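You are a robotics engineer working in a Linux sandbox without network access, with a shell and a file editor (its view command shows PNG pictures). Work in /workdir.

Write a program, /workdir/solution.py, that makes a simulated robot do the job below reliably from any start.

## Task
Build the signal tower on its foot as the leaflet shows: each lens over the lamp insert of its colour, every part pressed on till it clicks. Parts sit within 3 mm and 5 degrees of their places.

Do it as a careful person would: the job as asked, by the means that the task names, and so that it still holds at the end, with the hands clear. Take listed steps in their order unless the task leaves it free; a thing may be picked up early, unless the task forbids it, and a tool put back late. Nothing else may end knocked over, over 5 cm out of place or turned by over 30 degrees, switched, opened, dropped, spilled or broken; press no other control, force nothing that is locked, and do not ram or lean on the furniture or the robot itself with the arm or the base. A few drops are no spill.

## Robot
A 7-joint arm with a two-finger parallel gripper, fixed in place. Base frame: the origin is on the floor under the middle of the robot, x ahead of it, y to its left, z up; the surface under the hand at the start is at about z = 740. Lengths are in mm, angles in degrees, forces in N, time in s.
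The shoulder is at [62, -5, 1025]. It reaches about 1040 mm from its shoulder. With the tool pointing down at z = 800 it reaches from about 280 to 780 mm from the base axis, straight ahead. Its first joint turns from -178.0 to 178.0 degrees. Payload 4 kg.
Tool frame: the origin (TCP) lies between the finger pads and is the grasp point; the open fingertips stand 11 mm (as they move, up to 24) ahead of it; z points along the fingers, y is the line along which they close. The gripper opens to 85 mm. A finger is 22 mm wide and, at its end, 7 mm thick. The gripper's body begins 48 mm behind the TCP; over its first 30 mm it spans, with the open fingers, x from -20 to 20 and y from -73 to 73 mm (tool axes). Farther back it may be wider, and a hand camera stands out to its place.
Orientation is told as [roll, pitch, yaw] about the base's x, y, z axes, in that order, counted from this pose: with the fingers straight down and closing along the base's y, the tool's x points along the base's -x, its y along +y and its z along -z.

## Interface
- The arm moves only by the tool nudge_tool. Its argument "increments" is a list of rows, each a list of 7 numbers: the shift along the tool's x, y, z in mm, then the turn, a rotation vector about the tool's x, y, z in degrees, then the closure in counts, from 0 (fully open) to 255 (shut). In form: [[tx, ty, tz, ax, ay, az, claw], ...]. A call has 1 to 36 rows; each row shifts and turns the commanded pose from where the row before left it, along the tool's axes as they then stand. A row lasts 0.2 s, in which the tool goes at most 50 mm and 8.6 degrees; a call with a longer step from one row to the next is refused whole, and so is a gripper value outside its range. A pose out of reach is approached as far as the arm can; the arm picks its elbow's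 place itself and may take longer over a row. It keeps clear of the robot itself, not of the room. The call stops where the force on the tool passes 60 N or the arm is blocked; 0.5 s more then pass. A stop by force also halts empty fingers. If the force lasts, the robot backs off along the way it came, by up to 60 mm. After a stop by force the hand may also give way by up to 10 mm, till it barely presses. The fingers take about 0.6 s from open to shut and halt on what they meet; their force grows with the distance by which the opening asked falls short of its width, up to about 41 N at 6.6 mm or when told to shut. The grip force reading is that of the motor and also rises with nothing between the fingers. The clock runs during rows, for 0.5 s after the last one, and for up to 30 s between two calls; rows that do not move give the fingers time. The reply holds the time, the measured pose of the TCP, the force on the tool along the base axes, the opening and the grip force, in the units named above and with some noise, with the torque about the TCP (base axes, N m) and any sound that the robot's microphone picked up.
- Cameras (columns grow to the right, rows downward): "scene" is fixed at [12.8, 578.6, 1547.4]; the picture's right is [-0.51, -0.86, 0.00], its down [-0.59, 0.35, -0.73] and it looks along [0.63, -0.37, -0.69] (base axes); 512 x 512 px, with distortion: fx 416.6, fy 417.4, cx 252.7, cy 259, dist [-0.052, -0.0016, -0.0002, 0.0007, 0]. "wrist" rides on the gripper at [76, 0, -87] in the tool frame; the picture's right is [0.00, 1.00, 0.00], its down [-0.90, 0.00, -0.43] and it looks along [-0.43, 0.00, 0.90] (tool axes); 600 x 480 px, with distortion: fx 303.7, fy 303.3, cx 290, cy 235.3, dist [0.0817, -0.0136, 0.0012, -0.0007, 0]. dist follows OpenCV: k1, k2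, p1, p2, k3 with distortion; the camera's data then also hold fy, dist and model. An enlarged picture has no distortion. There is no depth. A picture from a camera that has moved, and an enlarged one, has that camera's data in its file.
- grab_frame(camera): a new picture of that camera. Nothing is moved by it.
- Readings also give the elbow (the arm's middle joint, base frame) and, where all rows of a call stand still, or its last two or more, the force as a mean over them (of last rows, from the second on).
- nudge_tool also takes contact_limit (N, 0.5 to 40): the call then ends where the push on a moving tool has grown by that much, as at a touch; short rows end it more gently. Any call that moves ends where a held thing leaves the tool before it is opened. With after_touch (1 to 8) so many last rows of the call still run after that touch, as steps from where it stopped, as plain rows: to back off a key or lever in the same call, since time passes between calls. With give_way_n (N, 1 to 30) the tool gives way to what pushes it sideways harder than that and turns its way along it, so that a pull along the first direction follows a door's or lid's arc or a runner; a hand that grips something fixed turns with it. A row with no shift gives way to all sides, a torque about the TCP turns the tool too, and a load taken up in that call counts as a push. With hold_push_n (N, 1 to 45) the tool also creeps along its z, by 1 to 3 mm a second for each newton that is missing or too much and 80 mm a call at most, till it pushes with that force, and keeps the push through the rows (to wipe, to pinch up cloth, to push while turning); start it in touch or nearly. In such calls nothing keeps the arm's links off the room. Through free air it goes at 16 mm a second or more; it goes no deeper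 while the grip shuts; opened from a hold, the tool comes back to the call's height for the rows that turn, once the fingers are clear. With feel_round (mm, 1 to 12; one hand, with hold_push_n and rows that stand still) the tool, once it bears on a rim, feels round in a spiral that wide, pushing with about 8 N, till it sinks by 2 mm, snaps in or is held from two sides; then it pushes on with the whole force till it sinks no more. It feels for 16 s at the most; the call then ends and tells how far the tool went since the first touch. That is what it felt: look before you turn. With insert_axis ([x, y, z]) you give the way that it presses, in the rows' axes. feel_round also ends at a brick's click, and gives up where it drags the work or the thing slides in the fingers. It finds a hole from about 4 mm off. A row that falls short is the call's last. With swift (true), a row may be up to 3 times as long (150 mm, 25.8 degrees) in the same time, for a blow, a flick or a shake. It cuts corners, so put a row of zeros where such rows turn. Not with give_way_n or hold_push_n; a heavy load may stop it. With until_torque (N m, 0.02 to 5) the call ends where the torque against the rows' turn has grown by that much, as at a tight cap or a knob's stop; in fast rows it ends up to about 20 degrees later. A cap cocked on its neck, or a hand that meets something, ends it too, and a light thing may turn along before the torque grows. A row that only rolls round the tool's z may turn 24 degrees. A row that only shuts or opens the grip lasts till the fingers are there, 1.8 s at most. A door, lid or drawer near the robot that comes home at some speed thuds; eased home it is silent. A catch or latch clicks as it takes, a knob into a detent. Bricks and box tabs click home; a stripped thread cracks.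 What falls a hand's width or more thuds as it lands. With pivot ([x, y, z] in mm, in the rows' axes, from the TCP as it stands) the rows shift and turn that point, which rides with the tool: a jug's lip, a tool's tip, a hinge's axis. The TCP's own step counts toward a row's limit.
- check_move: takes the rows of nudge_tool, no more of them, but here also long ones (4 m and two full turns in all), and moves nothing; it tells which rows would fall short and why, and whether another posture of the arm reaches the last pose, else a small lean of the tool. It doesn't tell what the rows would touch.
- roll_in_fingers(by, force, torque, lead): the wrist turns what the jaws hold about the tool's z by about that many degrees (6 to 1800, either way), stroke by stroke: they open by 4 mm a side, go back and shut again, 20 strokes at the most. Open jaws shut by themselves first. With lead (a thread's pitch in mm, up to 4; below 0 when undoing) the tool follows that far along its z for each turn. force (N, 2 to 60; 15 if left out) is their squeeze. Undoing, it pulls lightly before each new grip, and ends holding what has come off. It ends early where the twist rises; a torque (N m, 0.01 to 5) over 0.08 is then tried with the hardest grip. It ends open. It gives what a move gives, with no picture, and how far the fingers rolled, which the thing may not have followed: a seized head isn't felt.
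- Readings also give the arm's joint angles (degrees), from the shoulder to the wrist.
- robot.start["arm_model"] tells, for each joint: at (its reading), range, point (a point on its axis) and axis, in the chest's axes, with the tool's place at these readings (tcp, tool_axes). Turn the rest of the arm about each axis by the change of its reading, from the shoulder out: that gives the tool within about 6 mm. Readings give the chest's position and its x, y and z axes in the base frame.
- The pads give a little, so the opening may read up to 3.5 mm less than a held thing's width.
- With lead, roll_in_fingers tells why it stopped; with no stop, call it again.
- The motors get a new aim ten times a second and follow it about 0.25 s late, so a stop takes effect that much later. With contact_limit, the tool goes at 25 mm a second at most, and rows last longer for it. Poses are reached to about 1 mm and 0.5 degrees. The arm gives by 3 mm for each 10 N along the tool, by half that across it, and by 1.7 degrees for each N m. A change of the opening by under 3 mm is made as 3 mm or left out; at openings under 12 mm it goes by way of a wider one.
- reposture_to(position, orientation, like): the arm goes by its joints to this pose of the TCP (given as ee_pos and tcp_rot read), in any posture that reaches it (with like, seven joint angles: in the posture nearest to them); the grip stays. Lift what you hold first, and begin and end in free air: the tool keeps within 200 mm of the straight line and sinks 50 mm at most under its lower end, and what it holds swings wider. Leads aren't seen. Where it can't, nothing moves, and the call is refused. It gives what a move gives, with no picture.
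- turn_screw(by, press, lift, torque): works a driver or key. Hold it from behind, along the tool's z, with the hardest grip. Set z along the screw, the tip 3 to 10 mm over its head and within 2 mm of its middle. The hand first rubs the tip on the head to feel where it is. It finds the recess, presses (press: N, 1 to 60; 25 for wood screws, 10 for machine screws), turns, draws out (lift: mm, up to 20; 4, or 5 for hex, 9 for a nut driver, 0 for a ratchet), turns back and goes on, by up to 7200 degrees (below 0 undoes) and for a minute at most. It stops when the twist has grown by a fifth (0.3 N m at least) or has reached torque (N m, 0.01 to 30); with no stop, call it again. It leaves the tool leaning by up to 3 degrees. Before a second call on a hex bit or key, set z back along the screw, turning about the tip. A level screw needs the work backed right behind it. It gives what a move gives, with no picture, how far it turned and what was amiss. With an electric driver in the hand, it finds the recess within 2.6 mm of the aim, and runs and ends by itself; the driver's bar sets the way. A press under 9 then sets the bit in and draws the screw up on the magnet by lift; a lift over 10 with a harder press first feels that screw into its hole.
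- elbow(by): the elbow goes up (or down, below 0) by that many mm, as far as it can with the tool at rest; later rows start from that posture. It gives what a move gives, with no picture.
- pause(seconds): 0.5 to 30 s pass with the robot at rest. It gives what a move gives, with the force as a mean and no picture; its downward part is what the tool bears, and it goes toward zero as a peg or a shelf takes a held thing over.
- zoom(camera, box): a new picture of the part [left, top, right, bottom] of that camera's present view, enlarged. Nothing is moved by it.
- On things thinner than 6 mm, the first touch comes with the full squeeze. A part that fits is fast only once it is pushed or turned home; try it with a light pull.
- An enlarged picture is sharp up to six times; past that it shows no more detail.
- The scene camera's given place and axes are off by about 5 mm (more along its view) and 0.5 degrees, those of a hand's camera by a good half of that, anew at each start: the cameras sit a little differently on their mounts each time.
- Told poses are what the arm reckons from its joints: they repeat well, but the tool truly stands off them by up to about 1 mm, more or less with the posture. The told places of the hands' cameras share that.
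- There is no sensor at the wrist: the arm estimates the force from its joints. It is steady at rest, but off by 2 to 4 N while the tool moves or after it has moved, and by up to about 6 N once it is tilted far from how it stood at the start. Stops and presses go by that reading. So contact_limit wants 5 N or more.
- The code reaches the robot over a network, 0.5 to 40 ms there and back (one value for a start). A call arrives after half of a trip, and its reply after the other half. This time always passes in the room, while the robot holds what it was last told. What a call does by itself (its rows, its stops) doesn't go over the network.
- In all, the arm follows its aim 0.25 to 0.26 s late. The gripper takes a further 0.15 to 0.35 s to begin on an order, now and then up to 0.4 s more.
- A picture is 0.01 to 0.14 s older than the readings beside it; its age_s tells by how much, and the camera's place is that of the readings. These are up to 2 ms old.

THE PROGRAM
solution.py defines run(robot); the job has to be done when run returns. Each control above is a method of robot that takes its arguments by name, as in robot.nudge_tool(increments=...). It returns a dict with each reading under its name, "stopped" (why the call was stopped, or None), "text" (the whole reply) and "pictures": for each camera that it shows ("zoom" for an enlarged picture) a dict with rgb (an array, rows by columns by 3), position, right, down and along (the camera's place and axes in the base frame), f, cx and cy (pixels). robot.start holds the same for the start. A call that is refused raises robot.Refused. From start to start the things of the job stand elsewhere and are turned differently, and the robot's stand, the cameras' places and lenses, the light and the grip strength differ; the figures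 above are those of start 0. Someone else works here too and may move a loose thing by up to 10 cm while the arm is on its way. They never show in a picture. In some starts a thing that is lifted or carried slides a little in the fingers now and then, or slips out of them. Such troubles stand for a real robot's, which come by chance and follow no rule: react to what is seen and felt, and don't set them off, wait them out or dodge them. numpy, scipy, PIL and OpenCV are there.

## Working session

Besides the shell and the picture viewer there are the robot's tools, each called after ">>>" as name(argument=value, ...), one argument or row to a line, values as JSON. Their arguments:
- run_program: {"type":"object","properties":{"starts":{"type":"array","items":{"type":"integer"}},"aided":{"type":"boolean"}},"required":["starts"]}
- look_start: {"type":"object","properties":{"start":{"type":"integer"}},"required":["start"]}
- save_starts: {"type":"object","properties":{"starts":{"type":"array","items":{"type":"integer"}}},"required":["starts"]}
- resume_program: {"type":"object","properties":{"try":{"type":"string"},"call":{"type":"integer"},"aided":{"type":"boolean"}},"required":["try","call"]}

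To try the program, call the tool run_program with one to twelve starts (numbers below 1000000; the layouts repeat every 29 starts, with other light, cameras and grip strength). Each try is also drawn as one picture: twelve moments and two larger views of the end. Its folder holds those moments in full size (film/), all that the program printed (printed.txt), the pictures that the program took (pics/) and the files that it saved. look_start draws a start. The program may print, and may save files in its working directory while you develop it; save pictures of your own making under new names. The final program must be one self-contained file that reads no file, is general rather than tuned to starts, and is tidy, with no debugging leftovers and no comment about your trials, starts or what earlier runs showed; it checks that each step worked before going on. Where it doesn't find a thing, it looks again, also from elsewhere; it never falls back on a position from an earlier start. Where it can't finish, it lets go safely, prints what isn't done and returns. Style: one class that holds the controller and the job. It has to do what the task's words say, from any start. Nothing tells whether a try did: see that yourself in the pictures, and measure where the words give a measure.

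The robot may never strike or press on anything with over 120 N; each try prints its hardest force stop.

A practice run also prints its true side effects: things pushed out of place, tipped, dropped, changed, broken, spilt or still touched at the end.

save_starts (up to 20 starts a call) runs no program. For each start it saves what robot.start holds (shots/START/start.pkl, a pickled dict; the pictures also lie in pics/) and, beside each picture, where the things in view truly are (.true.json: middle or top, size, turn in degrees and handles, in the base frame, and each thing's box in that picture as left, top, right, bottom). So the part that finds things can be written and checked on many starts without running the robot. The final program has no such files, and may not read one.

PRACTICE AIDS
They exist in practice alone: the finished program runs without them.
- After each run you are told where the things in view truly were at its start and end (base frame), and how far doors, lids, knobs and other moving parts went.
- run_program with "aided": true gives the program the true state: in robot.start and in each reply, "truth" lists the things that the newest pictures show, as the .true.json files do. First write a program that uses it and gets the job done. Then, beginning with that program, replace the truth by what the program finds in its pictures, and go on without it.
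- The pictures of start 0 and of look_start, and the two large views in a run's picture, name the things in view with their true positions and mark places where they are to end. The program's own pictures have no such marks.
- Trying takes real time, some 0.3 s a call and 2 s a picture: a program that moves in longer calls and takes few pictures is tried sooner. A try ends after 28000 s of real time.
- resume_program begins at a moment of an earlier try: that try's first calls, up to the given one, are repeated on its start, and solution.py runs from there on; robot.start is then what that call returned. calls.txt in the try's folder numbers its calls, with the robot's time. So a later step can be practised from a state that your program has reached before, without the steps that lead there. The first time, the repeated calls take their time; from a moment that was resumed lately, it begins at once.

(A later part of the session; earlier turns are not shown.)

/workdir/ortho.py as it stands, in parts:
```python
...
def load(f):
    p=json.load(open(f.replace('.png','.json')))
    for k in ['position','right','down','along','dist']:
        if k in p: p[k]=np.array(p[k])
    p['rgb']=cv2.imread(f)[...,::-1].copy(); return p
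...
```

```bash
cd /workdir; cat > tmp/fitc.py <<'E'
import pickle,numpy as np
exec(open('base.py').read());exec(open('kin.py').read())
np.set_printoptions(precision=2,suppress=True,linewidth=200)
L=pickle.load(open('runs/015_start0/log_compliance.pkl','rb'))
for d in L:
    e=np.array(d['p'])-d['cp']; r=np.degrees(Rot.from_matrix(d['R']@d['cR'].T).as_rotvec())
    print(d['tag'],np.array(d['cp']),'e',e,'rot',r,'F',np.array(d['F']),'M',np.array(d['M']),np.array(d['q']))
E
python3 tmp/fitc.py; cat t1.py
```

```text
free [640. 300. 913.] e [0.  0.5 0.3] rot [-0.04  0.09  0.09] F [-0.88 -0.67 -0.59] M [ 0.01 -0.32  0.03] [26.9 54.5 -1.3 43.9  1.1 81.6 -2.6]
free [640.3 300.  913. ] e [-0.3  0.5  0.3] rot [-0.04  0.09  0.09] F [-0.87 -0.67 -0.62] M [ 0.01 -0.31  0.05] [26.9 54.5 -1.3 43.9  1.1 81.6 -2.6]
free [640.6 300.  913. ] e [0.2 0.  0. ] rot [-0.04  0.09  0.09] F [-1.08 -0.45 -0.75] M [ 0.02 -0.21  0.14] [26.8 54.7 -1.3 43.7  1.1 81.7 -2.5]
free [640.9 300.  913. ] e [-0.1  0.   0.1] rot [-0.04  0.09  0.09] F [-1.11 -0.42 -0.76] M [ 0.01 -0.24  0.15] [26.8 54.6 -1.3 43.7  1.1 81.7 -2.5]
free [641.2 300.  913. ] e [-0.4  0.   0.1] rot [-0.04  0.09  0.09] F [-1.13 -0.4  -0.78] M [-0.01 -0.2   0.16] [26.8 54.6 -1.3 43.7  1.1 81.7 -2.5]
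free [641.5 300.  913. ] e [ 0.3  0.3 -0.4] rot [-0.04  0.09  0.09] F [-0.71 -0.23 -0.67] M [ 0.03 -0.22  0.04] [26.8 54.9 -1.3 43.4  1.  81.8 -2.5]
free [641.8 300.  913. ] e [ 0.   0.3 -0.2] rot [-0.04  0.09  0.09] F [-0.43 -0.02 -0.57] M [ 0.01 -0.24  0.05] [26.8 54.9 -1.2 43.4  1.1 81.8 -2.5]
free [642.1 300.  913. ] e [-0.3  0.3 -0.3] rot [-0.04  0.09  0.09] F [-0.38  0.01 -0.56] M [ 0.04 -0.22  0.03] [26.8 54.9 -1.2 43.4  1.1 81.8 -2.5]
free [642.4 300.  913. ] e [ 0.2 -0.1 -0.3] rot [-0.04  0.09  0.09] F [-0.47 -0.03 -0.62] M [-0.08 -0.22  0.09] [26.7 55.  -1.2 43.1  1.  82.  -2.4]
free [642.7 300.  913. ] e [-0.5  0.4  0. ] rot [-0.04  0.09  0.09] F [-0.66 -0.14 -0.8 ] M [-0.08 -0.19  0.09] [26.8 54.9 -1.2 43.2  1.  82.  -2.4]
free [643. 300. 913.] e [ 0.1 -0.1 -0.2] rot [-0.04  0.09  0.09] F [-0.77  0.17 -0.85] M [-0.07 -0.19  0.1 ] [26.7 55.  -1.2 42.9  1.  82.1 -2.4]
free [642.7 300.  913. ] e [ 0.4 -0.1  0. ] rot [-0.04  0.09  0.09] F [-0.81  0.21 -0.86] M [-0.09 -0.18  0.11] [26.7 55.  -1.2 42.9  1.  82.1 -2.4]
free [642.4 300.  913. ] e [-0.2  0.4  0.1] rot [-0.04  0.09  0.09] F [-0.79  0.44 -0.76] M [-0.14 -0.29  0.21] [26.8 54.9 -1.2 43.2  1.  82.  -2.4]
free [642.1 300.  913. ] e [0.1 0.4 0. ] rot [-0.04  0.09  0.09] F [-0.79  0.43 -0.78] M [-0.12 -0.32  0.17] [26.8 54.9 -1.2 43.2  1.  82.  -2.4]
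free [641.8 300.  913. ] e [0.4 0.4 0. ] rot [-0.04  0.09  0.09] F [-0.78  0.43 -0.76] M [-0.15 -0.32  0.19] [26.8 54.9 -1.2 43.2  1.  82.  -2.4]
free [641.5 300.  913. ] e [0.7 0.4 0. ] rot [-0.04  0.09  0.09] F [-0.76  0.42 -0.77] M [-0.15 -0.26  0.18] [26.8 54.9 -1.2 43.2  1.  82.  -2.4]
free [641.2 300.  913. ] e [-0.4 -0.1  0.4] rot [-0.04  0.09  0.09] F [-0.9   0.42 -1.01] M [-0.25 -0.17  0.16] [26.8 54.7 -1.3 43.7  1.1 81.7 -2.5]
free [640.9 300.  913. ] e [-0.1 -0.1  0.2] rot [-0.04  0.09  0.09] F [-0.86  0.39 -1.  ] M [-0.23 -0.13  0.15] [26.8 54.7 -1.3 43.7  1.1 81.7 -2.5]
free [640.6 300.  913. ] e [ 0.2 -0.1  0.2] rot [-0.04  0.09  0.09] F [-0.85  0.36 -0.97] M [-0.22 -0.14  0.14] [26.8 54.7 -1.3 43.7  1.1 81.7 -2.5]
free [640.3 300.  913. ] e [ 0.5 -0.1  0.2] rot [-0.04  0.09  0.09] F [-0.89  0.37 -0.98] M [-0.22 -0.15  0.15] [26.8 54.7 -1.3 43.7  1.1 81.7 -2.5]
free [640. 300. 913.] e [0.1 0.4 0.4] rot [-0.04  0.09  0.09] F [-0.74  0.34 -0.75] M [-0.18 -0.11  0.07] [26.9 54.5 -1.3 43.9  1.1 81.6 -2.6]
free [640. 300. 913.] e [0.1 0.4 0.2] rot [-0.04  0.09  0.09] F [-0.7   0.31 -0.72] M [-0.16 -0.1   0.05] [26.8 54.6 -1.3 43.9  1.1 81.6 -2.6]
free [640.  300.3 913. ] e [0.1 0.1 0.3] rot [-0.04  0.09  0.09] F [-0.72  0.31 -0.72] M [-0.16 -0.12  0.05] [26.8 54.6 -1.3 43.9  1.1 81.6 -2.6]
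free [640.  300.6 913. ] e [ 0.1 -0.2  0.2] rot [-0.04  0.09  0.09] F [-0.74  0.3  -0.71] M [-0.16 -0.12  0.08] [26.8 54.6 -1.3 43.9  1.1 81.6 -2.6]
free [640.  300.9 913. ] e [ 0.1 -0.5  0.2] rot [-0.04  0.09  0.09] F [-0.75  0.31 -0.72] M [-0.17 -0.12  0.08] [26.8 54.6 -1.3 43.9  1.1 81.6 -2.6]
free [640.  301.2 913. ] e [-0.4  0.5  0.2] rot [-0.04  0.09  0.09] F [-1.01  0.27 -0.78] M [-0.19 -0.14  0.18] [27.  54.6 -1.3 43.8  1.1 81.6 -2.7]
free [640.  301.5 913. ] e [-0.4  0.2  0.3] rot [-0.04  0.09  0.09] F [-1.07  0.26 -0.81] M [-0.24 -0.18  0.17] [27.  54.6 -1.3 43.8  1.1 81.6 -2.7]
free [640.  301.8 913. ] e [-0.4 -0.1  0.3] rot [-0.04  0.09  0.09] F [-1.08  0.23 -0.81] M [-0.19 -0.15  0.18] [27.  54.6 -1.3 43.8  1.1 81.6 -2.7]
free [640.  302.1 913. ] e [-0.4 -0.4  0.3] rot [-0.04  0.09  0.09] F [-1.09  0.26 -0.82] M [-0.2  -0.15  0.16] [27.  54.6 -1.3 43.8  1.1 81.6 -2.7]
free [640.  302.4 913. ] e [-0.1  0.3  0.1] rot [-0.04  0.09  0.09] F [-0.84  0.53 -0.86] M [-0.24 -0.1   0.17] [27.  54.8 -1.3 43.5  1.1 81.8 -2.7]
free [640.  302.7 913. ] e [-0.1  0.   0.2] rot [-0.04  0.09  0.09] F [-0.84  0.55 -0.89] M [-0.22 -0.08  0.17] [27.  54.8 -1.3 43.5  1.1 81.8 -2.7]
free [640. 303. 913.] e [-0.9  0.3  0.3] rot [-0.04  0.09  0.09] F [-0.91  0.48 -0.92] M [-0.13 -0.11  0.19] [27.1 54.7 -1.3 43.7  1.1 81.7 -2.8]
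free [640.  302.7 913. ] e [-0.8  0.6  0.2] rot [-0.04  0.09  0.09] F [-0.88  0.44 -0.87] M [-0.17 -0.11  0.18] [27.1 54.7 -1.3 43.7  1.1 81.7 -2.8]
free [640.  302.4 913. ] e [0.  0.3 0.1] rot [-0.04  0.09  0.09] F [-1.07  0.8  -1.08] M [-0.16 -0.14  0.22] [27.  54.8 -1.3 43.5  1.1 81.8 -2.7]
free [640.  302.1 913. ] e [0.  0.6 0.3] rot [-0.04  0.09  0.09] F [-1.09  0.84 -1.08] M [-0.18 -0.1   0.22] [27.  54.8 -1.3 43.5  1.1 81.8 -2.7]
free [640.  301.8 913. ] e [-0.5  0.1  0.4] rot [-0.04  0.09  0.09] F [-1.08  0.66 -0.76] M [-0.2  -0.19  0.27] [27.  54.6 -1.3 43.8  1.1 81.7 -2.7]
free [640.  301.5 913. ] e [-0.5  0.4  0.3] rot [-0.04  0.09  0.09] F [-1.08  0.62 -0.79] M [-0.19 -0.19  0.27] [27.  54.6 -1.3 43.8  1.1 81.7 -2.7]
free [640.  301.2 913. ] e [-0.5  0.7  0.3] rot [-0.04  0.09  0.09] F [-1.09  0.63 -0.79] M [-0.21 -0.18  0.27] [27.  54.6 -1.3 43.8  1.1 81.7 -2.7]
free [640.  300.9 913. ] e [ 0.1 -0.6  0.6] rot [-0.04  0.09  0.09] F [-1.24  0.95 -0.61] M [-0.44 -0.21  0.16] [26.9 54.5 -1.3 43.9  1.1 81.6 -2.6]
free [640.  300.6 913. ] e [ 0.  -0.3  0.5] rot [-0.04  0.09  0.09] F [-1.25  0.98 -0.59] M [-0.39 -0.21  0.11] [26.9 54.6 -1.3 43.9  1.1 81.6 -2.6]
free [640.  300.3 913. ] e [0.1 0.  0.5] rot [-0.04  0.09  0.09] F [-1.23  0.98 -0.57] M [-0.39 -0.22  0.16] [26.9 54.6 -1.3 43.9  1.1 81.6 -2.6]
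free [640. 300. 913.] e [0.1 0.3 0.5] rot [-0.04  0.09  0.09] F [-1.23  1.   -0.57] M [-0.38 -0.2   0.14] [26.9 54.6 -1.3 43.9  1.1 81.6 -2.6]
free [640. 300. 913.] e [0.  0.3 0.5] rot [-0.04  0.09  0.09] F [-1.23  1.01 -0.57] M [-0.41 -0.22  0.15] [26.9 54.6 -1.3 43.9  1.1 81.6 -2.6]
free [640.  300.  913.3] e [0.  0.3 0.2] rot [-0.04  0.09  0.09] F [-1.23  1.   -0.54] M [-0.41 -0.23  0.15] [26.9 54.6 -1.3 43.9  1.1 81.6 -2.6]
free [640.  300.  913.6] e [ 0.   0.3 -0.1] rot [-0.04  0.09  0.09] F [-1.24  1.01 -0.54] M [-0.42 -0.25  0.14] [26.9 54.6 -1.3 43.9  1.1 81.6 -2.6]
free [640.  300.  913.9] e [ 0.1  0.3 -0.4] rot [-0.04  0.09  0.09] F [-1.24  0.99 -0.55] M [-0.39 -0.2   0.16] [26.9 54.6 -1.3 43.9  1.1 81.6 -2.6]
free [640.  300.  914.2] e [-0.1  0.5  0.2] rot [-0.04  0.09  0.09] F [-1.23  0.89 -0.73] M [-0.49 -0.2   0.03] [26.9 54.5 -1.3 43.8  1.1 81.8 -2.6]
free [640.  300.  914.5] e [-0.2  0.5 -0.2] rot [-0.04  0.09  0.09] F [-1.23  0.88 -0.72] M [-0.47 -0.19  0.03] [26.9 54.5 -1.3 43.8  1.1 81.8 -2.6]
free [640.  300.  914.8] e [-0.1  0.5 -0.5] rot [-0.04  0.09  0.09] F [-1.25  0.86 -0.74] M [-0.46 -0.19  0.03] [26.9 54.5 -1.3 43.8  1.1 81.8 -2.6]
free [640.  300.  915.1] e [0.  0.4 0.5] rot [-0.04  0.09  0.09] F [-1.33  0.98 -0.54] M [-0.37 -0.33  0.06] [26.9 54.5 -1.3 43.7  1.1 81.9 -2.6]
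free [640.  300.  915.4] e [-0.1  0.4  0.1] rot [-0.04  0.09  0.09] F [-1.32  0.97 -0.57] M [-0.38 -0.32  0.08] [26.9 54.5 -1.3 43.7  1.1 81.9 -2.6]
free [640.  300.  915.7] e [-0.1  0.4 -0.2] rot [-0.04  0.09  0.09] F [-1.32  1.01 -0.56] M [-0.37 -0.33  0.05] [26.9 54.5 -1.3 43.7  1.1 81.9 -2.6]
free [640. 300. 916.] e [0.1 0.5 0.5] rot [-0.04  0.09  0.09] F [-1.21  0.94 -0.58] M [-0.29 -0.33  0.1 ] [26.9 54.5 -1.3 43.5  1.1 82.1 -2.6]
free [640.  300.  915.7] e [-0.1  0.6 -0.4] rot [-0.04  0.09  0.09] F [-1.18  0.9  -0.44] M [-0.31 -0.3   0.06] [26.9 54.5 -1.3 43.7  1.1 81.9 -2.6]
free [640.  300.  915.4] e [0.  0.6 0. ] rot [-0.04  0.09  0.09] F [-1.17  0.88 -0.37] M [-0.28 -0.29  0.06] [26.9 54.5 -1.3 43.7  1.1 81.9 -2.6]
free [640.  300.  915.1] e [0.  0.6 0.3] rot [-0.04  0.09  0.09] F [-1.19  0.92 -0.36] M [-0.29 -0.29  0.03] [26.9 54.5 -1.3 43.7  1.1 81.9 -2.6]
free [640.  300.  914.8] e [0.  0.6 0.6] rot [-0.04  0.09  0.09] F [-1.18  0.94 -0.37] M [-0.31 -0.28  0.04] [26.9 54.5 -1.3 43.7  1.1 81.9 -2.6]
free [640.  300.  914.5] e [ 0.   0.3 -0.1] rot [-0.04  0.09  0.09] F [-1.21  1.16 -0.01] M [-0.33 -0.25  0.06] [26.9 54.5 -1.3 43.8  1.1 81.8 -2.6]
free [640.  300.  914.2] e [0.1 0.3 0.3] rot [-0.04  0.09  0.09] F [-1.23  1.16 -0.02] M [-0.3  -0.27  0.05] [26.9 54.5 -1.3 43.8  1.1 81.8 -2.6]
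free [640.  300.  913.9] e [0.1 0.3 0.5] rot [-0.04  0.09  0.09] F [-1.21  1.15  0.  ] M [-0.33 -0.27  0.03] [26.9 54.5 -1.3 43.8  1.1 81.8 -2.6]
free [640.  300.  913.6] e [-0.1  0.5 -0.1] rot [-0.04  0.09  0.09] F [-1.09  1.55  0.17] M [-0.35 -0.2   0.08] [26.9 54.6 -1.3 43.9  1.1 81.6 -2.6]
free [640.  300.  913.3] e [-0.1  0.5  0.4] rot [-0.04  0.09  0.09] F [-1.09  1.54  0.22] M [-0.34 -0.2   0.09] [26.9 54.5 -1.3 43.9  1.1 81.6 -2.6]
free [640. 300. 913.] e [-0.1  0.5  0.6] rot [-0.04  0.09  0.09] F [-1.08  1.52  0.21] M [-0.36 -0.22  0.1 ] [26.9 54.5 -1.3 43.9  1.1 81.6 -2.6]
air0 [640. 300. 822.] e [ 0.  -0.2 -0.6] rot [-0.04  0.09  0.09] F [-1.27  1.04 -1.2 ] M [-0.27 -0.26  0.12] [26.7 58.8 -1.3 52.1  1.2 69.2 -2.7]
c0 [640. 300. 817.] e [ 0.4 -0.1 -0.2] rot [-0.04  0.09  0.09] F [-1.41  1.09 -0.94] M [-0.16 -0.17  0.14] [26.7 59.1 -1.3 52.3  1.2 68.7 -2.7]
c0 [639.46 299.75 815.  ] e [0.94 0.15 1.8 ] rot [ 0.09 -0.18  0.09] F [-0.04  1.18  1.61] M [-0.17 -0.23  0.18] [26.7 58.9 -1.3 52.7  1.3 68.2 -2.7]
c0 [638.91 299.49 813.  ] e [1.49 0.41 3.8 ] rot [ 0.09 -0.18  0.09] F [-0.56  0.87  4.06] M [-0.19 -0.19  0.2 ] [26.7 58.9 -1.3 52.8  1.3 68.2 -2.7]
c0 [638.37 299.24 811.  ] e [1.93 0.66 5.8 ] rot [ 0.13 -0.27  0.09] F [-0.21  1.58  6.37] M [-0.16 -0.2   0.18] [26.7 58.8 -1.3 53.   1.2 67.9 -2.7]
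c0 [637.83 298.98 809.  ] e [2.47 0.92 7.8 ] rot [ 0.08 -0.4   0.08] F [0.36 0.96 8.69] M [-0.19 -0.17  0.18] [26.7 58.7 -1.3 53.2  1.3 67.7 -2.7]
c0 [637.28 298.73 807.  ] e [3.02 1.17 9.8 ] rot [ 0.08 -0.4   0.08] F [-0.56  0.41 11.26] M [-0.2  -0.15  0.2 ] [26.7 58.7 -1.3 53.2  1.3 67.7 -2.7]
c0 [636.74 298.47 805.  ] e [ 3.46  1.43 11.8 ] rot [ 0.26 -0.54  0.09] F [-0.22  1.18 13.5 ] M [-0.23 -0.12  0.19] [26.7 58.6 -1.3 53.4  1.3 67.4 -2.7]
c0 [636.2  298.22 803.  ] e [ 4.    1.68 13.9 ] rot [ 0.16 -0.59  0.08] F [ 0.07  0.39 15.79] M [-0.23 -0.13  0.22] [26.8 58.5 -1.3 53.6  1.3 67.2 -2.8]
c0 [638.01 299.07 803.  ] e [ 2.29  0.83 13.8 ] rot [ 0.08 -0.4   0.08] F [-2.42 -0.61 16.67] M [-0.25 -0.05  0.17] [26.7 58.8 -1.3 53.1  1.3 67.7 -2.7]
c0 [639.82 299.92 803.  ] e [ 0.58  0.08 13.8 ] rot [ 0.04 -0.09  0.09] F [-7.86 -2.75 18.83] M [-0.27 -0.03  0.15] [26.7 59.1 -1.3 52.4  1.2 68.5 -2.7]
c0 [638.01 299.07 803.  ] e [ 2.29  0.83 13.8 ] rot [ 0.13 -0.27  0.09] F [-4.24 -0.6  17.45] M [-0.26  0.01  0.18] [26.7 58.9 -1.3 52.8  1.2 68.  -2.7]
c0 [636.2  298.22 803.  ] e [ 4.    1.58 13.9 ] rot [ 0.34 -0.72  0.09] F [ 0.47  1.24 15.83] M [-0.17 -0.14  0.18] [26.7 58.4 -1.3 53.9  1.3 67.  -2.7]
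c0 [634.39 297.37 803.  ] e [ 5.71  2.43 13.9 ] rot [ 0.43 -0.91  0.09] F [ 2.71  2.08 14.93] M [-0.15 -0.23  0.18] [26.7 58.2 -1.3 54.4  1.3 66.4 -2.8]
c0 [632.58 296.52 803.  ] e [ 6.82  3.08 14.2 ] rot [ 0.55 -1.18  0.09] F [ 6.42  4.   13.85] M [-0.12 -0.23  0.15] [26.7 57.8 -1.4 55.2  1.3 65.7 -2.8]
c0 [634.39 297.37 803.  ] e [ 5.01  2.23 14.1 ] rot [ 0.43 -0.91  0.09] F [ 3.17  1.98 14.33] M [-0.19 -0.15  0.2 ] [26.7 58.1 -1.3 54.6  1.3 66.3 -2.8]
c0 [636.2  298.22 803.  ] e [ 3.4   1.48 14.  ] rot [ 0.26 -0.54  0.09] F [-0.65  0.59 15.83] M [-0.25  0.04  0.2 ] [26.7 58.5 -1.4 53.6  1.3 67.3 -2.7]
c0 [635.35 300.03 803.  ] e [ 4.15 -0.33 14.  ] rot [ 0.07 -0.63  0.08] F [ 0.46 -1.25 15.91] M [-0.27  0.03  0.25] [26.8 58.5 -1.2 53.7  1.4 67.3 -2.9]
c0 [634.5  301.84 803.  ] e [ 5.   -2.04 14.  ] rot [-0.06 -0.58 -0.02] F [ 0.63 -2.78 16.11] M [-0.32  0.01  0.24] [26.9 58.6 -1.2 53.6  1.4 67.4 -3. ]
c0 [635.35 300.03 803.  ] e [ 4.15 -0.33 14.  ] rot [ 0.07 -0.63 -0.02] F [ 0.52 -1.42 16.12] M [-0.31  0.03  0.22] [26.8 58.5 -1.2 53.7  1.4 67.3 -2.9]
c0 [636.2  298.22 803.  ] e [ 3.4   1.48 14.  ] rot [ 0.26 -0.54  0.09] F [-0.62  0.4  15.94] M [-0.23  0.04  0.22] [26.7 58.6 -1.3 53.6  1.3 67.3 -2.7]
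c0 [637.05 296.41 803.  ] e [ 2.55  3.19 14.  ] rot [ 0.35 -0.5   0.09] F [-0.95  1.97 15.98] M [-0.23  0.04  0.17] [26.6 58.5 -1.4 53.7  1.2 67.2 -2.6]
c0 [637.89 294.6  803.  ] e [ 1.71  5.   14.  ] rot [ 0.53 -0.42  0.09] F [-2.29  3.8  15.88] M [-0.15  0.07  0.15] [26.5 58.6 -1.5 53.6  1.1 67.3 -2.5]
c0 [637.05 296.41 803.  ] e [ 2.55  3.19 14.  ] rot [ 0.35 -0.5   0.09] F [-1.03  2.18 15.79] M [-0.22  0.04  0.22] [26.6 58.5 -1.4 53.7  1.2 67.2 -2.6]
c0 [636.2  298.22 803.  ] e [ 3.4   1.48 14.  ] rot [ 0.26 -0.54  0.09] F [-0.8   0.59 15.93] M [-0.22  0.04  0.22] [26.7 58.6 -1.4 53.6  1.3 67.3 -2.7]
c0 [636.74 298.47 805.  ] e [ 2.86  1.23 12.  ] rot [ 0.21 -0.45  0.09] F [ 0.14  1.   13.52] M [-0.23  0.    0.22] [26.7 58.5 -1.4 53.6  1.3 67.3 -2.7]
c0 [637.28 298.73 807.  ] e [ 2.32  0.97 10.  ] rot [ 0.08 -0.4   0.08] F [-0.11  0.31 11.28] M [-0.22 -0.04  0.24] [26.7 58.7 -1.3 53.4  1.3 67.6 -2.7]
c0 [637.83 298.98 809.  ] e [1.77 0.72 8.  ] rot [ 0.13 -0.27  0.09] F [-0.58  1.02  8.96] M [-0.21 -0.02  0.19] [26.7 58.7 -1.4 53.2  1.3 67.8 -2.7]
c0 [638.37 299.24 811.  ] e [1.33 0.56 6.  ] rot [ 0.09 -0.18  0.09] F [-1.08  0.24  6.94] M [-0.24 -0.02  0.23] [26.7 58.9 -1.3 52.9  1.3 68.1 -2.7]
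c0 [638.91 299.49 813.  ] e [0.79 0.31 4.  ] rot [ 0.09 -0.18  0.09] F [-0.14  0.68  4.34] M [-0.16 -0.05  0.21] [26.7 58.8 -1.3 52.9  1.3 68.1 -2.7]
c0 [639.46 299.75 815.  ] e [0.34 0.05 2.  ] rot [0.   0.   0.09] F [-1.52  0.11  2.4 ] M [-0.17 -0.09  0.24] [26.7 59.  -1.4 52.5  1.3 68.5 -2.7]
c0 [640. 300. 817.] e [-0.3 -0.2  0. ] rot [-0.04  0.09  0.09] F [-0.86  0.62 -0.31] M [-0.18 -0.08  0.2 ] [26.7 59.  -1.4 52.5  1.3 68.6 -2.7]
c0 [640. 300. 819.] e [0.1 0.6 0. ] rot [-0.04  0.09  0.09] F [-0.62  0.58 -0.94] M [-0.12 -0.13  0.06] [26.8 59.  -1.4 52.2  1.3 68.9 -2.7]
c0 [640. 300. 822.] e [-0.1  0.5 -0.1] rot [-0.04  0.09  0.09] F [-0.62  0.34 -0.99] M [-0.16 -0.11 -0.18] [26.8 58.8 -1.4 52.   1.3 69.3 -2.7]
up [640. 300. 917.] e [0.1 0.4 0.5] rot [0.   0.   0.09] F [-1.41 -0.08  0.27] M [-0.1  -0.28  0.15] [26.8 54.4 -1.4 43.4  1.2 82.2 -2.6]
air1 [640. 300. 822.] e [-0.1 -0.3 -0.3] rot [-0.14 -0.18  0.09] F [ 0.01 -0.03 -0.56] M [-0.04 -0.33  0.05] [26.6 58.6 -1.9 52.6  1.9 68.8 87. ]
c1 [640. 300. 817.] e [ 0.2 -0.2 -0.1] rot [-0.1  -0.27  0.09] F [0.22 0.65 0.31] M [-0.16 -0.02  0.24] [26.6 58.9 -1.9 52.7  1.9 68.2 86.9]
c1 [639.46 299.75 815.  ] e [0.64 0.05 1.8 ] rot [-0.05 -0.36  0.09] F [ 0.58 -0.16  2.77] M [-0.15  0.03  0.24] [26.6 58.8 -1.9 53.   2.  68.  86.9]
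c1 [638.91 299.49 813.  ] e [1.09 0.21 3.8 ] rot [ 0.08 -0.4   0.09] F [1.26 0.65 4.84] M [-0.14  0.01  0.22] [26.5 58.7 -1.9 53.3  2.  67.6 86.9]
< truncated lines 103-153 >
...00.03 805.4 ] e [ 1.35 -1.73  8.3 ] rot [ 0.15 -0.71 -0.05] F [-4.64 -4.54 10.73] M [ 0.12 -0.44  0.05] [28.1 45.6  1.  90.1 -0.4 19.6 -0.7]
c2 [636.2  298.22 805.4 ] e [ 0.5  -0.02  8.3 ] rot [ 0.27 -0.54  0.03] F [-5.78 -3.18 10.83] M [ 0.14 -0.45  0.05] [27.8 45.6  0.7 90.1 -0.4 19.6 -0.4]
c2 [637.05 296.41 805.4 ] e [-0.35  1.79  8.3 ] rot [ 0.4  -0.59  0.18] F [-5.83 -1.63 10.59] M [ 0.16 -0.39  0.05] [27.6 45.6  0.5 90.1 -0.4 19.6 -0.2]
c2 [637.89 294.6  805.4 ] e [-1.19  3.5   8.3 ] rot [ 0.43 -0.46  0.32] F [-7.08  0.09 10.71] M [ 0.19 -0.38  0.07] [27.3 45.6  0.2 90.1 -0.5 19.6  0. ]
c2 [637.05 296.41 805.4 ] e [-0.35  1.79  8.3 ] rot [ 0.4  -0.59  0.28] F [-5.82 -1.54 10.58] M [ 0.16 -0.39  0.1 ] [27.6 45.6  0.4 90.1 -0.4 19.6 -0.2]
c2 [636.2  298.22 805.4 ] e [ 0.5  -0.02  8.3 ] rot [ 0.27 -0.54  0.13] F [-5.77 -2.88 10.79] M [ 0.07 -0.41  0.11] [27.8 45.6  0.6 90.1 -0.4 19.6 -0.3]
c2 [636.74 298.47 807.4 ] e [-0.04 -0.17  6.4 ] rot [ 0.1  -0.4   0.09] F [-5.34 -3.14  8.66] M [ 0.09 -0.39  0.09] [27.8 45.6  0.7 89.8 -0.4 20.  -0.4]
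c2 [637.28 298.73 809.4 ] e [-0.48 -0.43  4.4 ] rot [ 0.06 -0.31  0.09] F [-3.92 -2.43  5.97] M [ 0.13 -0.39  0.1 ] [27.8 45.6  0.7 89.7 -0.4 20.3 -0.4]
c2 [637.83 298.98 811.4 ] e [-1.03 -0.68  2.5 ] rot [-0.03 -0.13 -0.01] F [-3.76 -2.78  3.8 ] M [ 0.07 -0.36  0.07] [27.9 45.7  0.8 89.5 -0.4 20.7 -0.5]
c2 [638.37 299.24 813.4 ] e [-1.47 -0.94  0.5 ] rot [-0.04  0.08  0.13] F [-4.02 -2.09  1.52] M [ 0.13 -0.34  0.1 ] [27.8 45.7  0.7 89.3 -0.4 21.  -0.4]
c2 [638.91 299.49 815.4 ] e [-0.01  0.41 -0.4 ] rot [-0.08 -0.05  0.09] F [-1.4  -1.2  -1.22] M [ 0.11 -0.38  0.03] [27.9 45.8  0.7 88.9 -0.4 21.2 -0.5]
c2 [639.46 299.75 817.4 ] e [-0.26  0.25 -0.2 ] rot [-0.08 -0.05  0.09] F [-1.76 -1.26 -1.6 ] M [ 0.17 -0.44  0.12] [27.9 45.6  0.7 88.6 -0.4 21.7 -0.5]
c2 [640.  300.  819.4] e [-0.7  0.   0. ] rot [-0.08 -0.05  0.09] F [-2.24 -0.72 -1.46] M [ 0.08 -0.52  0.01] [27.9 45.4  0.7 88.5 -0.4 21.9 -0.5]
c2 [640.  300.  821.4] e [-0.1  0.1 -0.4] rot [-0.08 -0.05  0.09] F [-1.88 -0.52 -1.61] M [-0.02 -0.4   0.04] [27.9 45.3  0.7 88.4 -0.4 22.2 -0.5]
c2 [640.  300.  824.4] e [ 0.1  0.  -0.6] rot [-0.08 -0.05  0.09] F [-1.22 -0.07 -1.47] M [-0.02 -0.32  0.07] [27.8 45.   0.7 88.3 -0.4 22.6 -0.5]
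up [640.  300.  919.4] e [ 0.1  0.1 -0.2] rot [-0.08 -0.05  0.09] F [-1.58 -1.85 -0.45] M [ 0.1  -0.37  0.05] [27.8 37.2  0.7 83.  -0.1 35.7 -0.6]
air3 [420.   0. 769.] e [ 0.1  0.4 -0.3] rot [0. 0. 0.] F [-0.48  0.03 -0.26] M [-0.21 -0.27  0.14] [  0.2  35.    0.6 122.9  -1.   22.1   1.2]
c3 [420.   0. 764.] e [0.1 0.3 0. ] rot [0. 0. 0.] F [-0.51  0.52 -0.05] M [-0.19 -0.09  0.07] [  0.2  35.7   0.6 123.   -1.   21.2   1.2]
c3 [419.4   0.  762. ] e [1.1 0.3 1.8] rot [ 0.1 -0.2  0. ] F [0.69 1.17 4.29] M [-0.21 -0.12  0.08] [  0.2  35.7   0.5 123.1  -1.   21.    1.3]
c3 [418.8   0.  760. ] e [1.8 0.3 3.8] rot [ 0.1 -0.2  0. ] F [-0.14  1.16  8.95] M [-0.21 -0.04  0.11] [  0.2  35.7   0.5 123.1  -1.   21.1   1.3]
c3 [418.2   0.  758. ] e [2.3 0.3 5.8] rot [ 0.  -0.2  0. ] F [ 0.13  0.25 13.52] M [-0.22  0.01  0.09] [  0.3  35.7   0.6 123.1  -1.   21.    1.2]
c3 [417.6   0.  756. ] e [2.9 0.2 7.8] rot [ 0.1 -0.3  0.1] F [ 0.02  1.77 18.04] M [-0.22  0.06  0.1 ] [  0.1  35.7   0.5 123.1  -1.1  20.9   1.3]
c3 [417.   0. 754.] e [3.5 0.3 9.8] rot [ 0.1 -0.3  0. ] F [ 0.41  0.83 22.37] M [-0.19  0.1   0.07] [  0.2  35.7   0.5 123.2  -1.   20.8   1.3]
c3 [416.4   0.  752. ] e [ 4.1  0.3 11.8] rot [ 0.1 -0.3  0. ] F [-0.46  0.78 27.16] M [-0.23  0.13  0.1 ] [  0.2  35.7   0.5 123.2  -1.   20.8   1.3]
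c3 [415.8   0.  750. ] e [ 4.6  0.2 13.8] rot [ 0.1 -0.4  0.1] F [ 0.64  1.4  31.38] M [-0.19  0.19  0.09] [  0.1  35.7   0.5 123.3  -1.1  20.6   1.3]
c3 [417.8   0.  750. ] e [ 2.7  0.2 13.8] rot [ 0.1 -0.2  0. ] F [-2.65  1.66 32.5 ] M [-0.19  0.18  0.06] [  0.1  35.8   0.5 123.1  -1.1  21.    1.3]
c3 [419.8   0.  750. ] e [ 0.8  0.2 13.7] rot [ 0.1 -0.1  0. ] F [-5.88  1.65 33.58] M [-0.2   0.14  0.07] [  0.1  35.8   0.5 122.9  -1.1  21.2   1.4]
c3 [417.8   0.  750. ] e [ 2.8  0.3 13.7] rot [ 0.  -0.2  0. ] F [-3.6   0.07 32.84] M [-0.24  0.19  0.12] [  0.3  35.8   0.6 123.   -1.   21.    1.2]
c3 [415.8   0.  750. ] e [ 4.7  0.2 13.8] rot [ 0.1 -0.4  0.1] F [ 0.53  1.34 31.43] M [-0.19  0.16  0.1 ] [  0.1  35.7   0.5 123.3  -1.   20.6   1.3]
c3 [413.8   0.  750. ] e [ 6.6  0.3 13.8] rot [ 0.  -0.6  0. ] F [ 1.84  0.47 31.06] M [-0.2   0.17  0.09] [  0.2  35.6   0.5 123.4  -1.   20.4   1.3]
c3 [411.8   0.  750. ] e [ 8.4  0.3 13.9] rot [ 0.  -0.9  0. ] F [ 4.25  0.17 30.08] M [-0.18  0.06  0.1 ] [  0.2  35.5   0.6 123.8  -1.   19.8   1.2]
c3 [413.8   0.  750. ] e [ 6.5  0.3 13.9] rot [ 0.1 -0.8  0. ] F [ 3.44  1.11 30.1 ] M [-0.19  0.07  0.07] [  0.1  35.5   0.5 123.7  -1.   20.    1.3]
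c3 [415.8   0.  750. ] e [ 4.6  0.2 13.8] rot [ 0.1 -0.5  0. ] F [ 0.88  1.33 31.  ] M [-0.17  0.19  0.02] [  0.1  35.7   0.5 123.3  -1.   20.6   1.3]
c3 [415.8   2.  750. ] e [ 4.6 -1.7 13.8] rot [-0.1 -0.4 -0. ] F [ 0.4  -2.53 31.54] M [-0.25  0.2   0.08] [  0.6  35.7   0.8 123.3  -1.   20.7   1. ]
c3 [415.8   4.  750. ] e [ 4.6 -3.6 13.8] rot [-0.3 -0.4 -0.1] F [ 0.13 -6.11 31.67] M [-0.31  0.17  0.15] [  1.   35.7   1.2 123.3  -0.9  20.7   0.7]
c3 [415.8   2.  750. ] e [ 4.6 -1.7 13.8] rot [-0.1 -0.4 -0. ] F [ 0.41 -2.58 31.47] M [-0.25  0.19  0.1 ] [  0.6  35.7   0.8 123.3  -1.   20.7   1. ]
c3 [415.8   0.  750. ] e [ 4.7  0.3 13.8] rot [ 0.  -0.4  0. ] F [-0.05 -0.3  31.53] M [-0.18  0.2   0.06] [  0.3  35.7   0.6 123.2  -1.   20.7   1.2]
c3 [415.8  -2.  750. ] e [ 4.6  2.2 13.8] rot [ 0.2 -0.4  0.1] F [ 0.19  3.93 31.51] M [-0.1   0.19 -0.01] [ -0.2  35.7   0.3 123.2  -1.1  20.7   1.5]
c3 [415.8  -4.  750. ] e [ 4.6  4.1 13.8] rot [ 0.5 -0.4  0.1] F [ 0.4   8.46 31.43] M [ 0.    0.19 -0.05] [ -0.7  35.7  -0.1 123.3  -1.2  20.6   1.9]
c3 [415.8  -2.  750. ] e [ 4.6  2.2 13.8] rot [ 0.3 -0.4  0.1] F [ 0.17  4.27 31.55] M [-0.08  0.15  0.01] [ -0.3  35.7   0.2 123.2  -1.1  20.7   1.6]
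c3 [415.8   0.  750. ] e [ 4.6  0.2 13.8] rot [ 0.1 -0.4  0. ] F [ 0.63  1.37 31.39] M [-0.16  0.17  0.05] [  0.1  35.7   0.5 123.3  -1.   20.6   1.3]
c3 [416.4   0.  752. ] e [ 4.1  0.3 11.8] rot [ 0.1 -0.3  0. ] F [-0.53  0.65 27.21] M [-0.18  0.13  0.04] [  0.2  35.7   0.5 123.2  -1.   20.8   1.3]
c3 [417.   0. 754.] e [3.5 0.3 9.8] rot [ 0.1 -0.3  0. ] F [ 0.31  0.66 22.5 ] M [-0.18  0.09  0.05] [  0.2  35.7   0.5 123.2  -1.   20.8   1.3]
c3 [417.6   0.  756. ] e [2.9 0.2 7.8] rot [ 0.1 -0.3  0. ] F [-0.05  1.64 18.06] M [-0.16  0.03  0.03] [  0.1  35.7   0.5 123.1  -1.   20.9   1.3]
c3 [418.2   0.  758. ] e [2.3 0.3 5.8] rot [ 0.  -0.2  0. ] F [ 0.06  0.12 13.48] M [-0.2   0.    0.04] [  0.2  35.7   0.6 123.1  -1.   21.    1.2]
c3 [418.8   0.  760. ] e [1.7 0.2 3.8] rot [ 0.1 -0.2  0. ] F [-0.33  1.03  9.07] M [-0.2  -0.03  0.06] [  0.1  35.7   0.5 123.1  -1.   21.    1.3]
c3 [419.4   0.  762. ] e [1.1 0.2 1.8] rot [ 0.1 -0.2  0. ] F [0.56 1.1  4.4 ] M [-0.16 -0.14  0.04] [  0.1  35.7   0.5 123.1  -1.   21.    1.3]
c3 [420.   0. 764.] e [ 0.4  0.3 -0.1] rot [0. 0. 0.] F [-0.66  0.41  0.17] M [-0.18 -0.13  0.04] [  0.2  35.7   0.6 123.   -1.   21.3   1.2]
c3 [420.   0. 766.] e [0.5 0.4 0. ] rot [ 0.  -0.1  0. ] F [-1.05 -0.05 -0.42] M [-0.05 -0.33  0.12] [  0.2  35.4   0.6 122.9  -1.   21.6   1.2]
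c3 [420.   0. 769.] e [0.4 0.4 0. ] rot [ 0.  -0.1  0. ] F [-0.87 -0.18 -0.91] M [-0.05 -0.1   0.02] [  0.2  35.    0.6 122.8  -1.   22.1   1.2]
up [420.   0. 864.] e [ 0.  -0.4  0. ] rot [ 0.  -0.1  0. ] F [-1.94 -0.25 -0.96] M [-0.07 -0.21  0.12] [  0.4  22.    0.9 118.1  -0.6  39.8   0.9]
air4 [ 560.   -150.    769.75] e [-0.2   0.3  -0.05] rot [-0.    0.14  0.06] F [-0.58  1.1  -2.45] M [-0.33 -0.19  0.17] [   8.1   55.8    0.5   94.4 -122.2  -55.2   37.1]
c4 [ 560.   -150.    764.75] e [0.1  0.3  0.35] rot [-0.    0.07  0.13] F [-1.16  1.28 -2.35] M [-0.14 -0.21  0.29] [   8.2   56.4    0.6   94.3 -122.   -54.9   36.7]
c4 [ 559.42 -149.84  762.75] e [0.68 0.14 1.95] rot [ 0.  -0.   0.2] F [-1.69  2.55  1.54] M [-0.08 -0.14  0.24] [   8.2   56.4    0.7   94.3 -121.9  -54.8   36.5]
c4 [ 558.84 -149.69  760.75] e [ 1.16 -0.01  3.85] rot [-0.1  -0.14  0.14] F [-1.14  2.25  4.59] M [-0.12 -0.18  0.23] [   8.3   56.4    0.8   94.4 -121.8  -54.8   36.1]
c4 [ 558.26 -149.53  758.75] e [ 1.64 -0.07  5.85] rot [-0.3  -0.28  0.08] F [-0.58  1.87  7.56] M [-0.16 -0.19  0.24] [   8.5   56.5    0.9   94.5 -121.6  -54.7   35.8]
c4 [ 557.68 -149.38  756.75] e [ 2.22 -0.12  7.85] rot [-0.4  -0.35  0.05] F [-1.41  2.2  11.24] M [-0.18 -0.16  0.25] [   8.6   56.6    0.9   94.5 -121.5  -54.8   35.6]
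c4 [ 557.1  -149.22  754.75] e [ 2.8  -0.18  9.55] rot [-0.6  -0.49  0.1 ] F [-0.64  1.65 14.14] M [-0.26 -0.18  0.26] [   8.7   56.6    1.    94.6 -121.4  -54.7   35.3]
c4 [ 556.52 -149.07  752.75] e [ 3.38 -0.33 11.55] rot [-0.6  -0.56  0.07] F [-1.16  2.64 17.86] M [-0.22 -0.17  0.24] [   8.8   56.6    1.1   94.7 -121.3  -54.7   35.1]
c4 [ 555.94 -148.91  750.75] e [ 3.86 -0.39 13.55] rot [-0.7  -0.7   0.11] F [ 0.15  2.23 19.47] M [-0.26 -0.2   0.25] [   8.9   56.6    1.2   94.8 -121.2  -54.6   34.8]
c4 [ 557.87 -149.43  750.75] e [ 2.13  0.13 13.55] rot [-0.8  -0.42  0.03] F [-4.44  3.4  22.74] M [-0.27 -0.11  0.27] [   8.8   56.8    1.1   94.4 -121.4  -55.    35.3]
c4 [ 559.81 -149.95  750.75] e [ 0.29  0.65 13.55] rot [-0.7  -0.14 -0.06] F [-7.98  5.3  24.14] M [-0.23 -0.03  0.24] [   8.6   56.8    0.9   94.1 -121.7  -55.2   35.8]
c4 [ 557.87 -149.43  750.75] e [ 2.13  0.13 13.55] rot [-0.8  -0.42 -0.07] F [-4.88  3.51 22.96] M [-0.26 -0.07  0.21] [   8.8   56.8    1.    94.3 -121.5  -55.1   35.3]
c4 [ 555.94 -148.91  750.75] e [ 3.96 -0.39 13.55] rot [-0.8  -0.7   0.01] F [-0.52  2.42 21.6 ] M [-0.27 -0.19  0.22] [   8.9   56.7    1.2   94.7 -121.2  -54.7   34.8]
c4 [ 554.01 -148.4   750.75] e [ 5.79 -0.9  13.55] rot [-0.81 -0.84  0.05] F [ 1.42  1.41 20.83] M [-0.29 -0.22  0.22] [   9.    56.6    1.2   94.9 -121.1  -54.6   34.5]
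c4 [ 552.08 -147.88  750.75] e [ 7.52 -1.42 13.55] rot [-0.81 -1.19  0.21] F [ 5.18  0.31 19.71] M [-0.31 -0.33  0.26] [   9.1   56.5    1.4   95.3 -120.7  -54.2   33.9]
c4 [ 554.01 -148.4   750.75] e [ 5.69 -0.9  13.55] rot [-0.81 -0.98  0.2 ] F [ 3.23  0.35 20.05] M [-0.33 -0.29  0.28] [   9.1   56.6    1.3   95.1 -120.8  -54.4   34.2]
c4 [ 555.94 -148.91  750.75] e [ 3.86 -0.39 13.55] rot [-0.8  -0.7   0.11] F [-0.11  2.28 21.45] M [-0.28 -0.2   0.31] [   8.9   56.6    1.2   94.8 -121.   -54.6   34.7]
c4 [ 556.46 -146.98  750.75] e [ 3.44 -2.22 13.55] rot [-0.9  -0.63  0.04] F [-1.53  0.58 21.46] M [-0.31 -0.16  0.28] [   9.    56.8    1.1   94.6 -121.2  -54.9   34.8]
c4 [ 556.98 -145.05  750.75] e [ 2.92 -4.05 13.45] rot [-1.1  -0.62 -0.06] F [-1.14 -2.2  21.07] M [-0.4  -0.17  0.26] [   9.1   56.9    1.2   94.5 -121.2  -55.1   34.7]
c4 [ 556.46 -146.98  750.75] e [ 3.44 -2.22 13.55] rot [-1.   -0.63  0.04] F [-1.52  0.46 21.97] M [-0.33 -0.18  0.23] [   9.    56.8    1.1   94.5 -121.2  -55.    34.8]
c4 [ 555.94 -148.91  750.75] e [ 3.86 -0.39 13.55] rot [-0.8  -0.7   0.01] F [-0.38  2.23 21.8 ] M [-0.28 -0.19  0.22] [   8.9   56.7    1.1   94.7 -121.1  -54.8   34.7]
c4 [ 555.43 -150.85  750.75] e [ 4.37  1.45 13.55] rot [-0.6  -0.7   0.11] F [-0.86  4.93 22.26] M [-0.22 -0.18  0.2 ] [   8.7   56.5    1.    94.8 -121.1  -54.6   34.9]
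c4 [ 554.91 -152.78  750.75] e [ 4.89  3.38 13.55] rot [-0.5  -0.77  0.18] F [-0.16  6.1  22.09] M [-0.2 -0.2  0.2] [   8.7   56.5    1.    95.  -121.   -54.4   34.8]
c4 [ 555.43 -150.85  750.75] e [ 4.37  1.45 13.55] rot [-0.5  -0.7   0.21] F [-0.72  5.22 21.74] M [-0.2  -0.18  0.22] [   8.7   56.5    1.    94.9 -121.   -54.5   34.8]
c4 [ 555.94 -148.91  750.75] e [ 3.86 -0.39 13.55] rot [-0.7  -0.7   0.11] F [-0.26  2.41 21.22] M [-0.28 -0.2   0.27] [   8.9   56.6    1.1   94.8 -121.   -54.7   34.7]
c4 [ 556.52 -149.07  752.75] e [ 3.38 -0.33 11.55] rot [-0.6  -0.56  0.07] F [-0.86  2.81 18.52] M [-0.25 -0.2   0.25] [   8.7   56.6    0.9   94.7 -121.1  -54.7   35. ]
c4 [ 557.1  -149.22  754.75] e [ 2.8  -0.18  9.55] rot [-0.6  -0.49  0.1 ] F [-0.57  1.52 14.81] M [-0.24 -0.2   0.27] [   8.6   56.6    0.9   94.6 -121.2  -54.8   35.2]
c4 [ 557.68 -149.38  756.75] e [ 2.32 -0.12  7.65] rot [-0.4  -0.35  0.15] F [-1.31  2.03 11.8 ] M [-0.19 -0.17  0.26] [   8.5   56.6    0.7   94.5 -121.4  -54.9   35.5]
c4 [ 558.26 -149.53  758.75] e [1.74 0.03 5.65] rot [-0.3  -0.28  0.08] F [-0.31  1.59  8.11] M [-0.18 -0.19  0.22] [   8.4   56.5    0.7   94.5 -121.4  -54.8   35.6]
c4 [ 558.84 -149.69  760.75] e [1.26 0.09 3.65] rot [-0.2  -0.14  0.14] F [-0.91  2.03  4.98] M [-0.13 -0.2   0.25] [   8.2   56.5    0.5   94.5 -121.5  -54.9   36. ]
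c4 [ 559.42 -149.84  762.75] e [0.68 0.24 1.75] rot [ 0.  -0.   0.2] F [-1.68  2.51  1.87] M [-0.11 -0.17  0.23] [   8.1   56.4    0.4   94.4 -121.7  -54.9   36.3]
c4 [ 560.   -150.    764.75] e [ 0.2   0.4  -0.25] rot [-0.    0.07  0.13] F [-1.18  1.03 -1.74] M [-0.1  -0.19  0.25] [   8.    56.4    0.3   94.3 -121.8  -55.    36.5]
c4 [ 560.   -150.    766.75] e [-0.1   0.4  -0.25] rot [-0.    0.07  0.13] F [-1.25  0.8  -2.62] M [-0.33 -0.25  0.27] [   7.9   56.2    0.3   94.3 -121.9  -55.2   36.7]
c4 [ 560.   -150.    769.75] e [0.1  0.6  0.05] rot [-0.    0.07  0.13] F [-0.97  0.76 -2.72] M [-0.24 -0.13  0.29] [   7.9   55.8    0.2   94.3 -122.   -55.4   37. ]
up [ 560.   -150.    864.75] e [-0.3  -0.4   0.15] rot [-0.    0.07  0.13] F [-0.74  0.3  -1.52] M [-0.16 -0.32  0.15] [   6.8   45.2   -1.4   93.9 -126.5  -62.4   47. ]
Z=np.array([0,0,1.])
LOG=[]
def step(b,p,tag,n=1):
    rows=b.rows(p,b.cR,n=n)+[[0,0,0,0,0,0,b.claw]]*2
    r=b.note(b.r.nudge_tool(increments=rows)); b.cp=p if not r['stopped'] else b.p
    LOG.append(dict(tag=tag,cp=p,cR=b.cR,p=b.p,R=b.R,F=r.get('mean force'),M=r['moment'],q=r['joint angles'],st=r['stopped']))
    return r
def run(robot):
    import pickle
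    b=B(robot)
    F=np.array([640,300,793.])
    b.grip(255)
    R=frame(-Z,[640,300,0]); p=F+Z*120; repo(b,p,R,bestik(p,R))
    for ax in np.eye(3):
        for d in list(np.arange(0,3,.3))+list(np.arange(3,-.1,-.3)): step(b,p+ax*d,'free')
    for k,(C,R) in enumerate([(F,frame(-Z,[640,300,0])),(F,frame(-Z,[-300,640,0])),(F,frame([.4,.2,-1],Z)),(np.array([420,0,740.]),frame(-Z,[1,0,0])),(np.array([560,-150,740.]),frame([0,-1,-1],Z))]):
        low=min((R@[x,0,24])[2] for x in (-11,11))
        p=C-Z*low; h=p+Z*100; repo(b,h,R,bestik(h,R))
        u=unit(p*[1,1,0]); v=np.cross(Z,u)
        step(b,p+Z*5,f'air{k}',4)
        for d in [0,2,4,6,8,10,12,14]: step(b,p-Z*d-u*d*.3,f'c{k}')
        q=p-Z*14-u*4.2
        for e in [u,v]:
            for d in [2,4,2,0,-2,-4,-2,0]: step(b,q+e*d,f'c{k}')
        for d in [12,10,8,6,4,2,0,-2,-5]: step(b,p-Z*d-u*max(d,0)*.3,f'c{k}')
        step(b,h,'up',4)
    pickle.dump(LOG,open('log_compliance.pkl','wb'))
```

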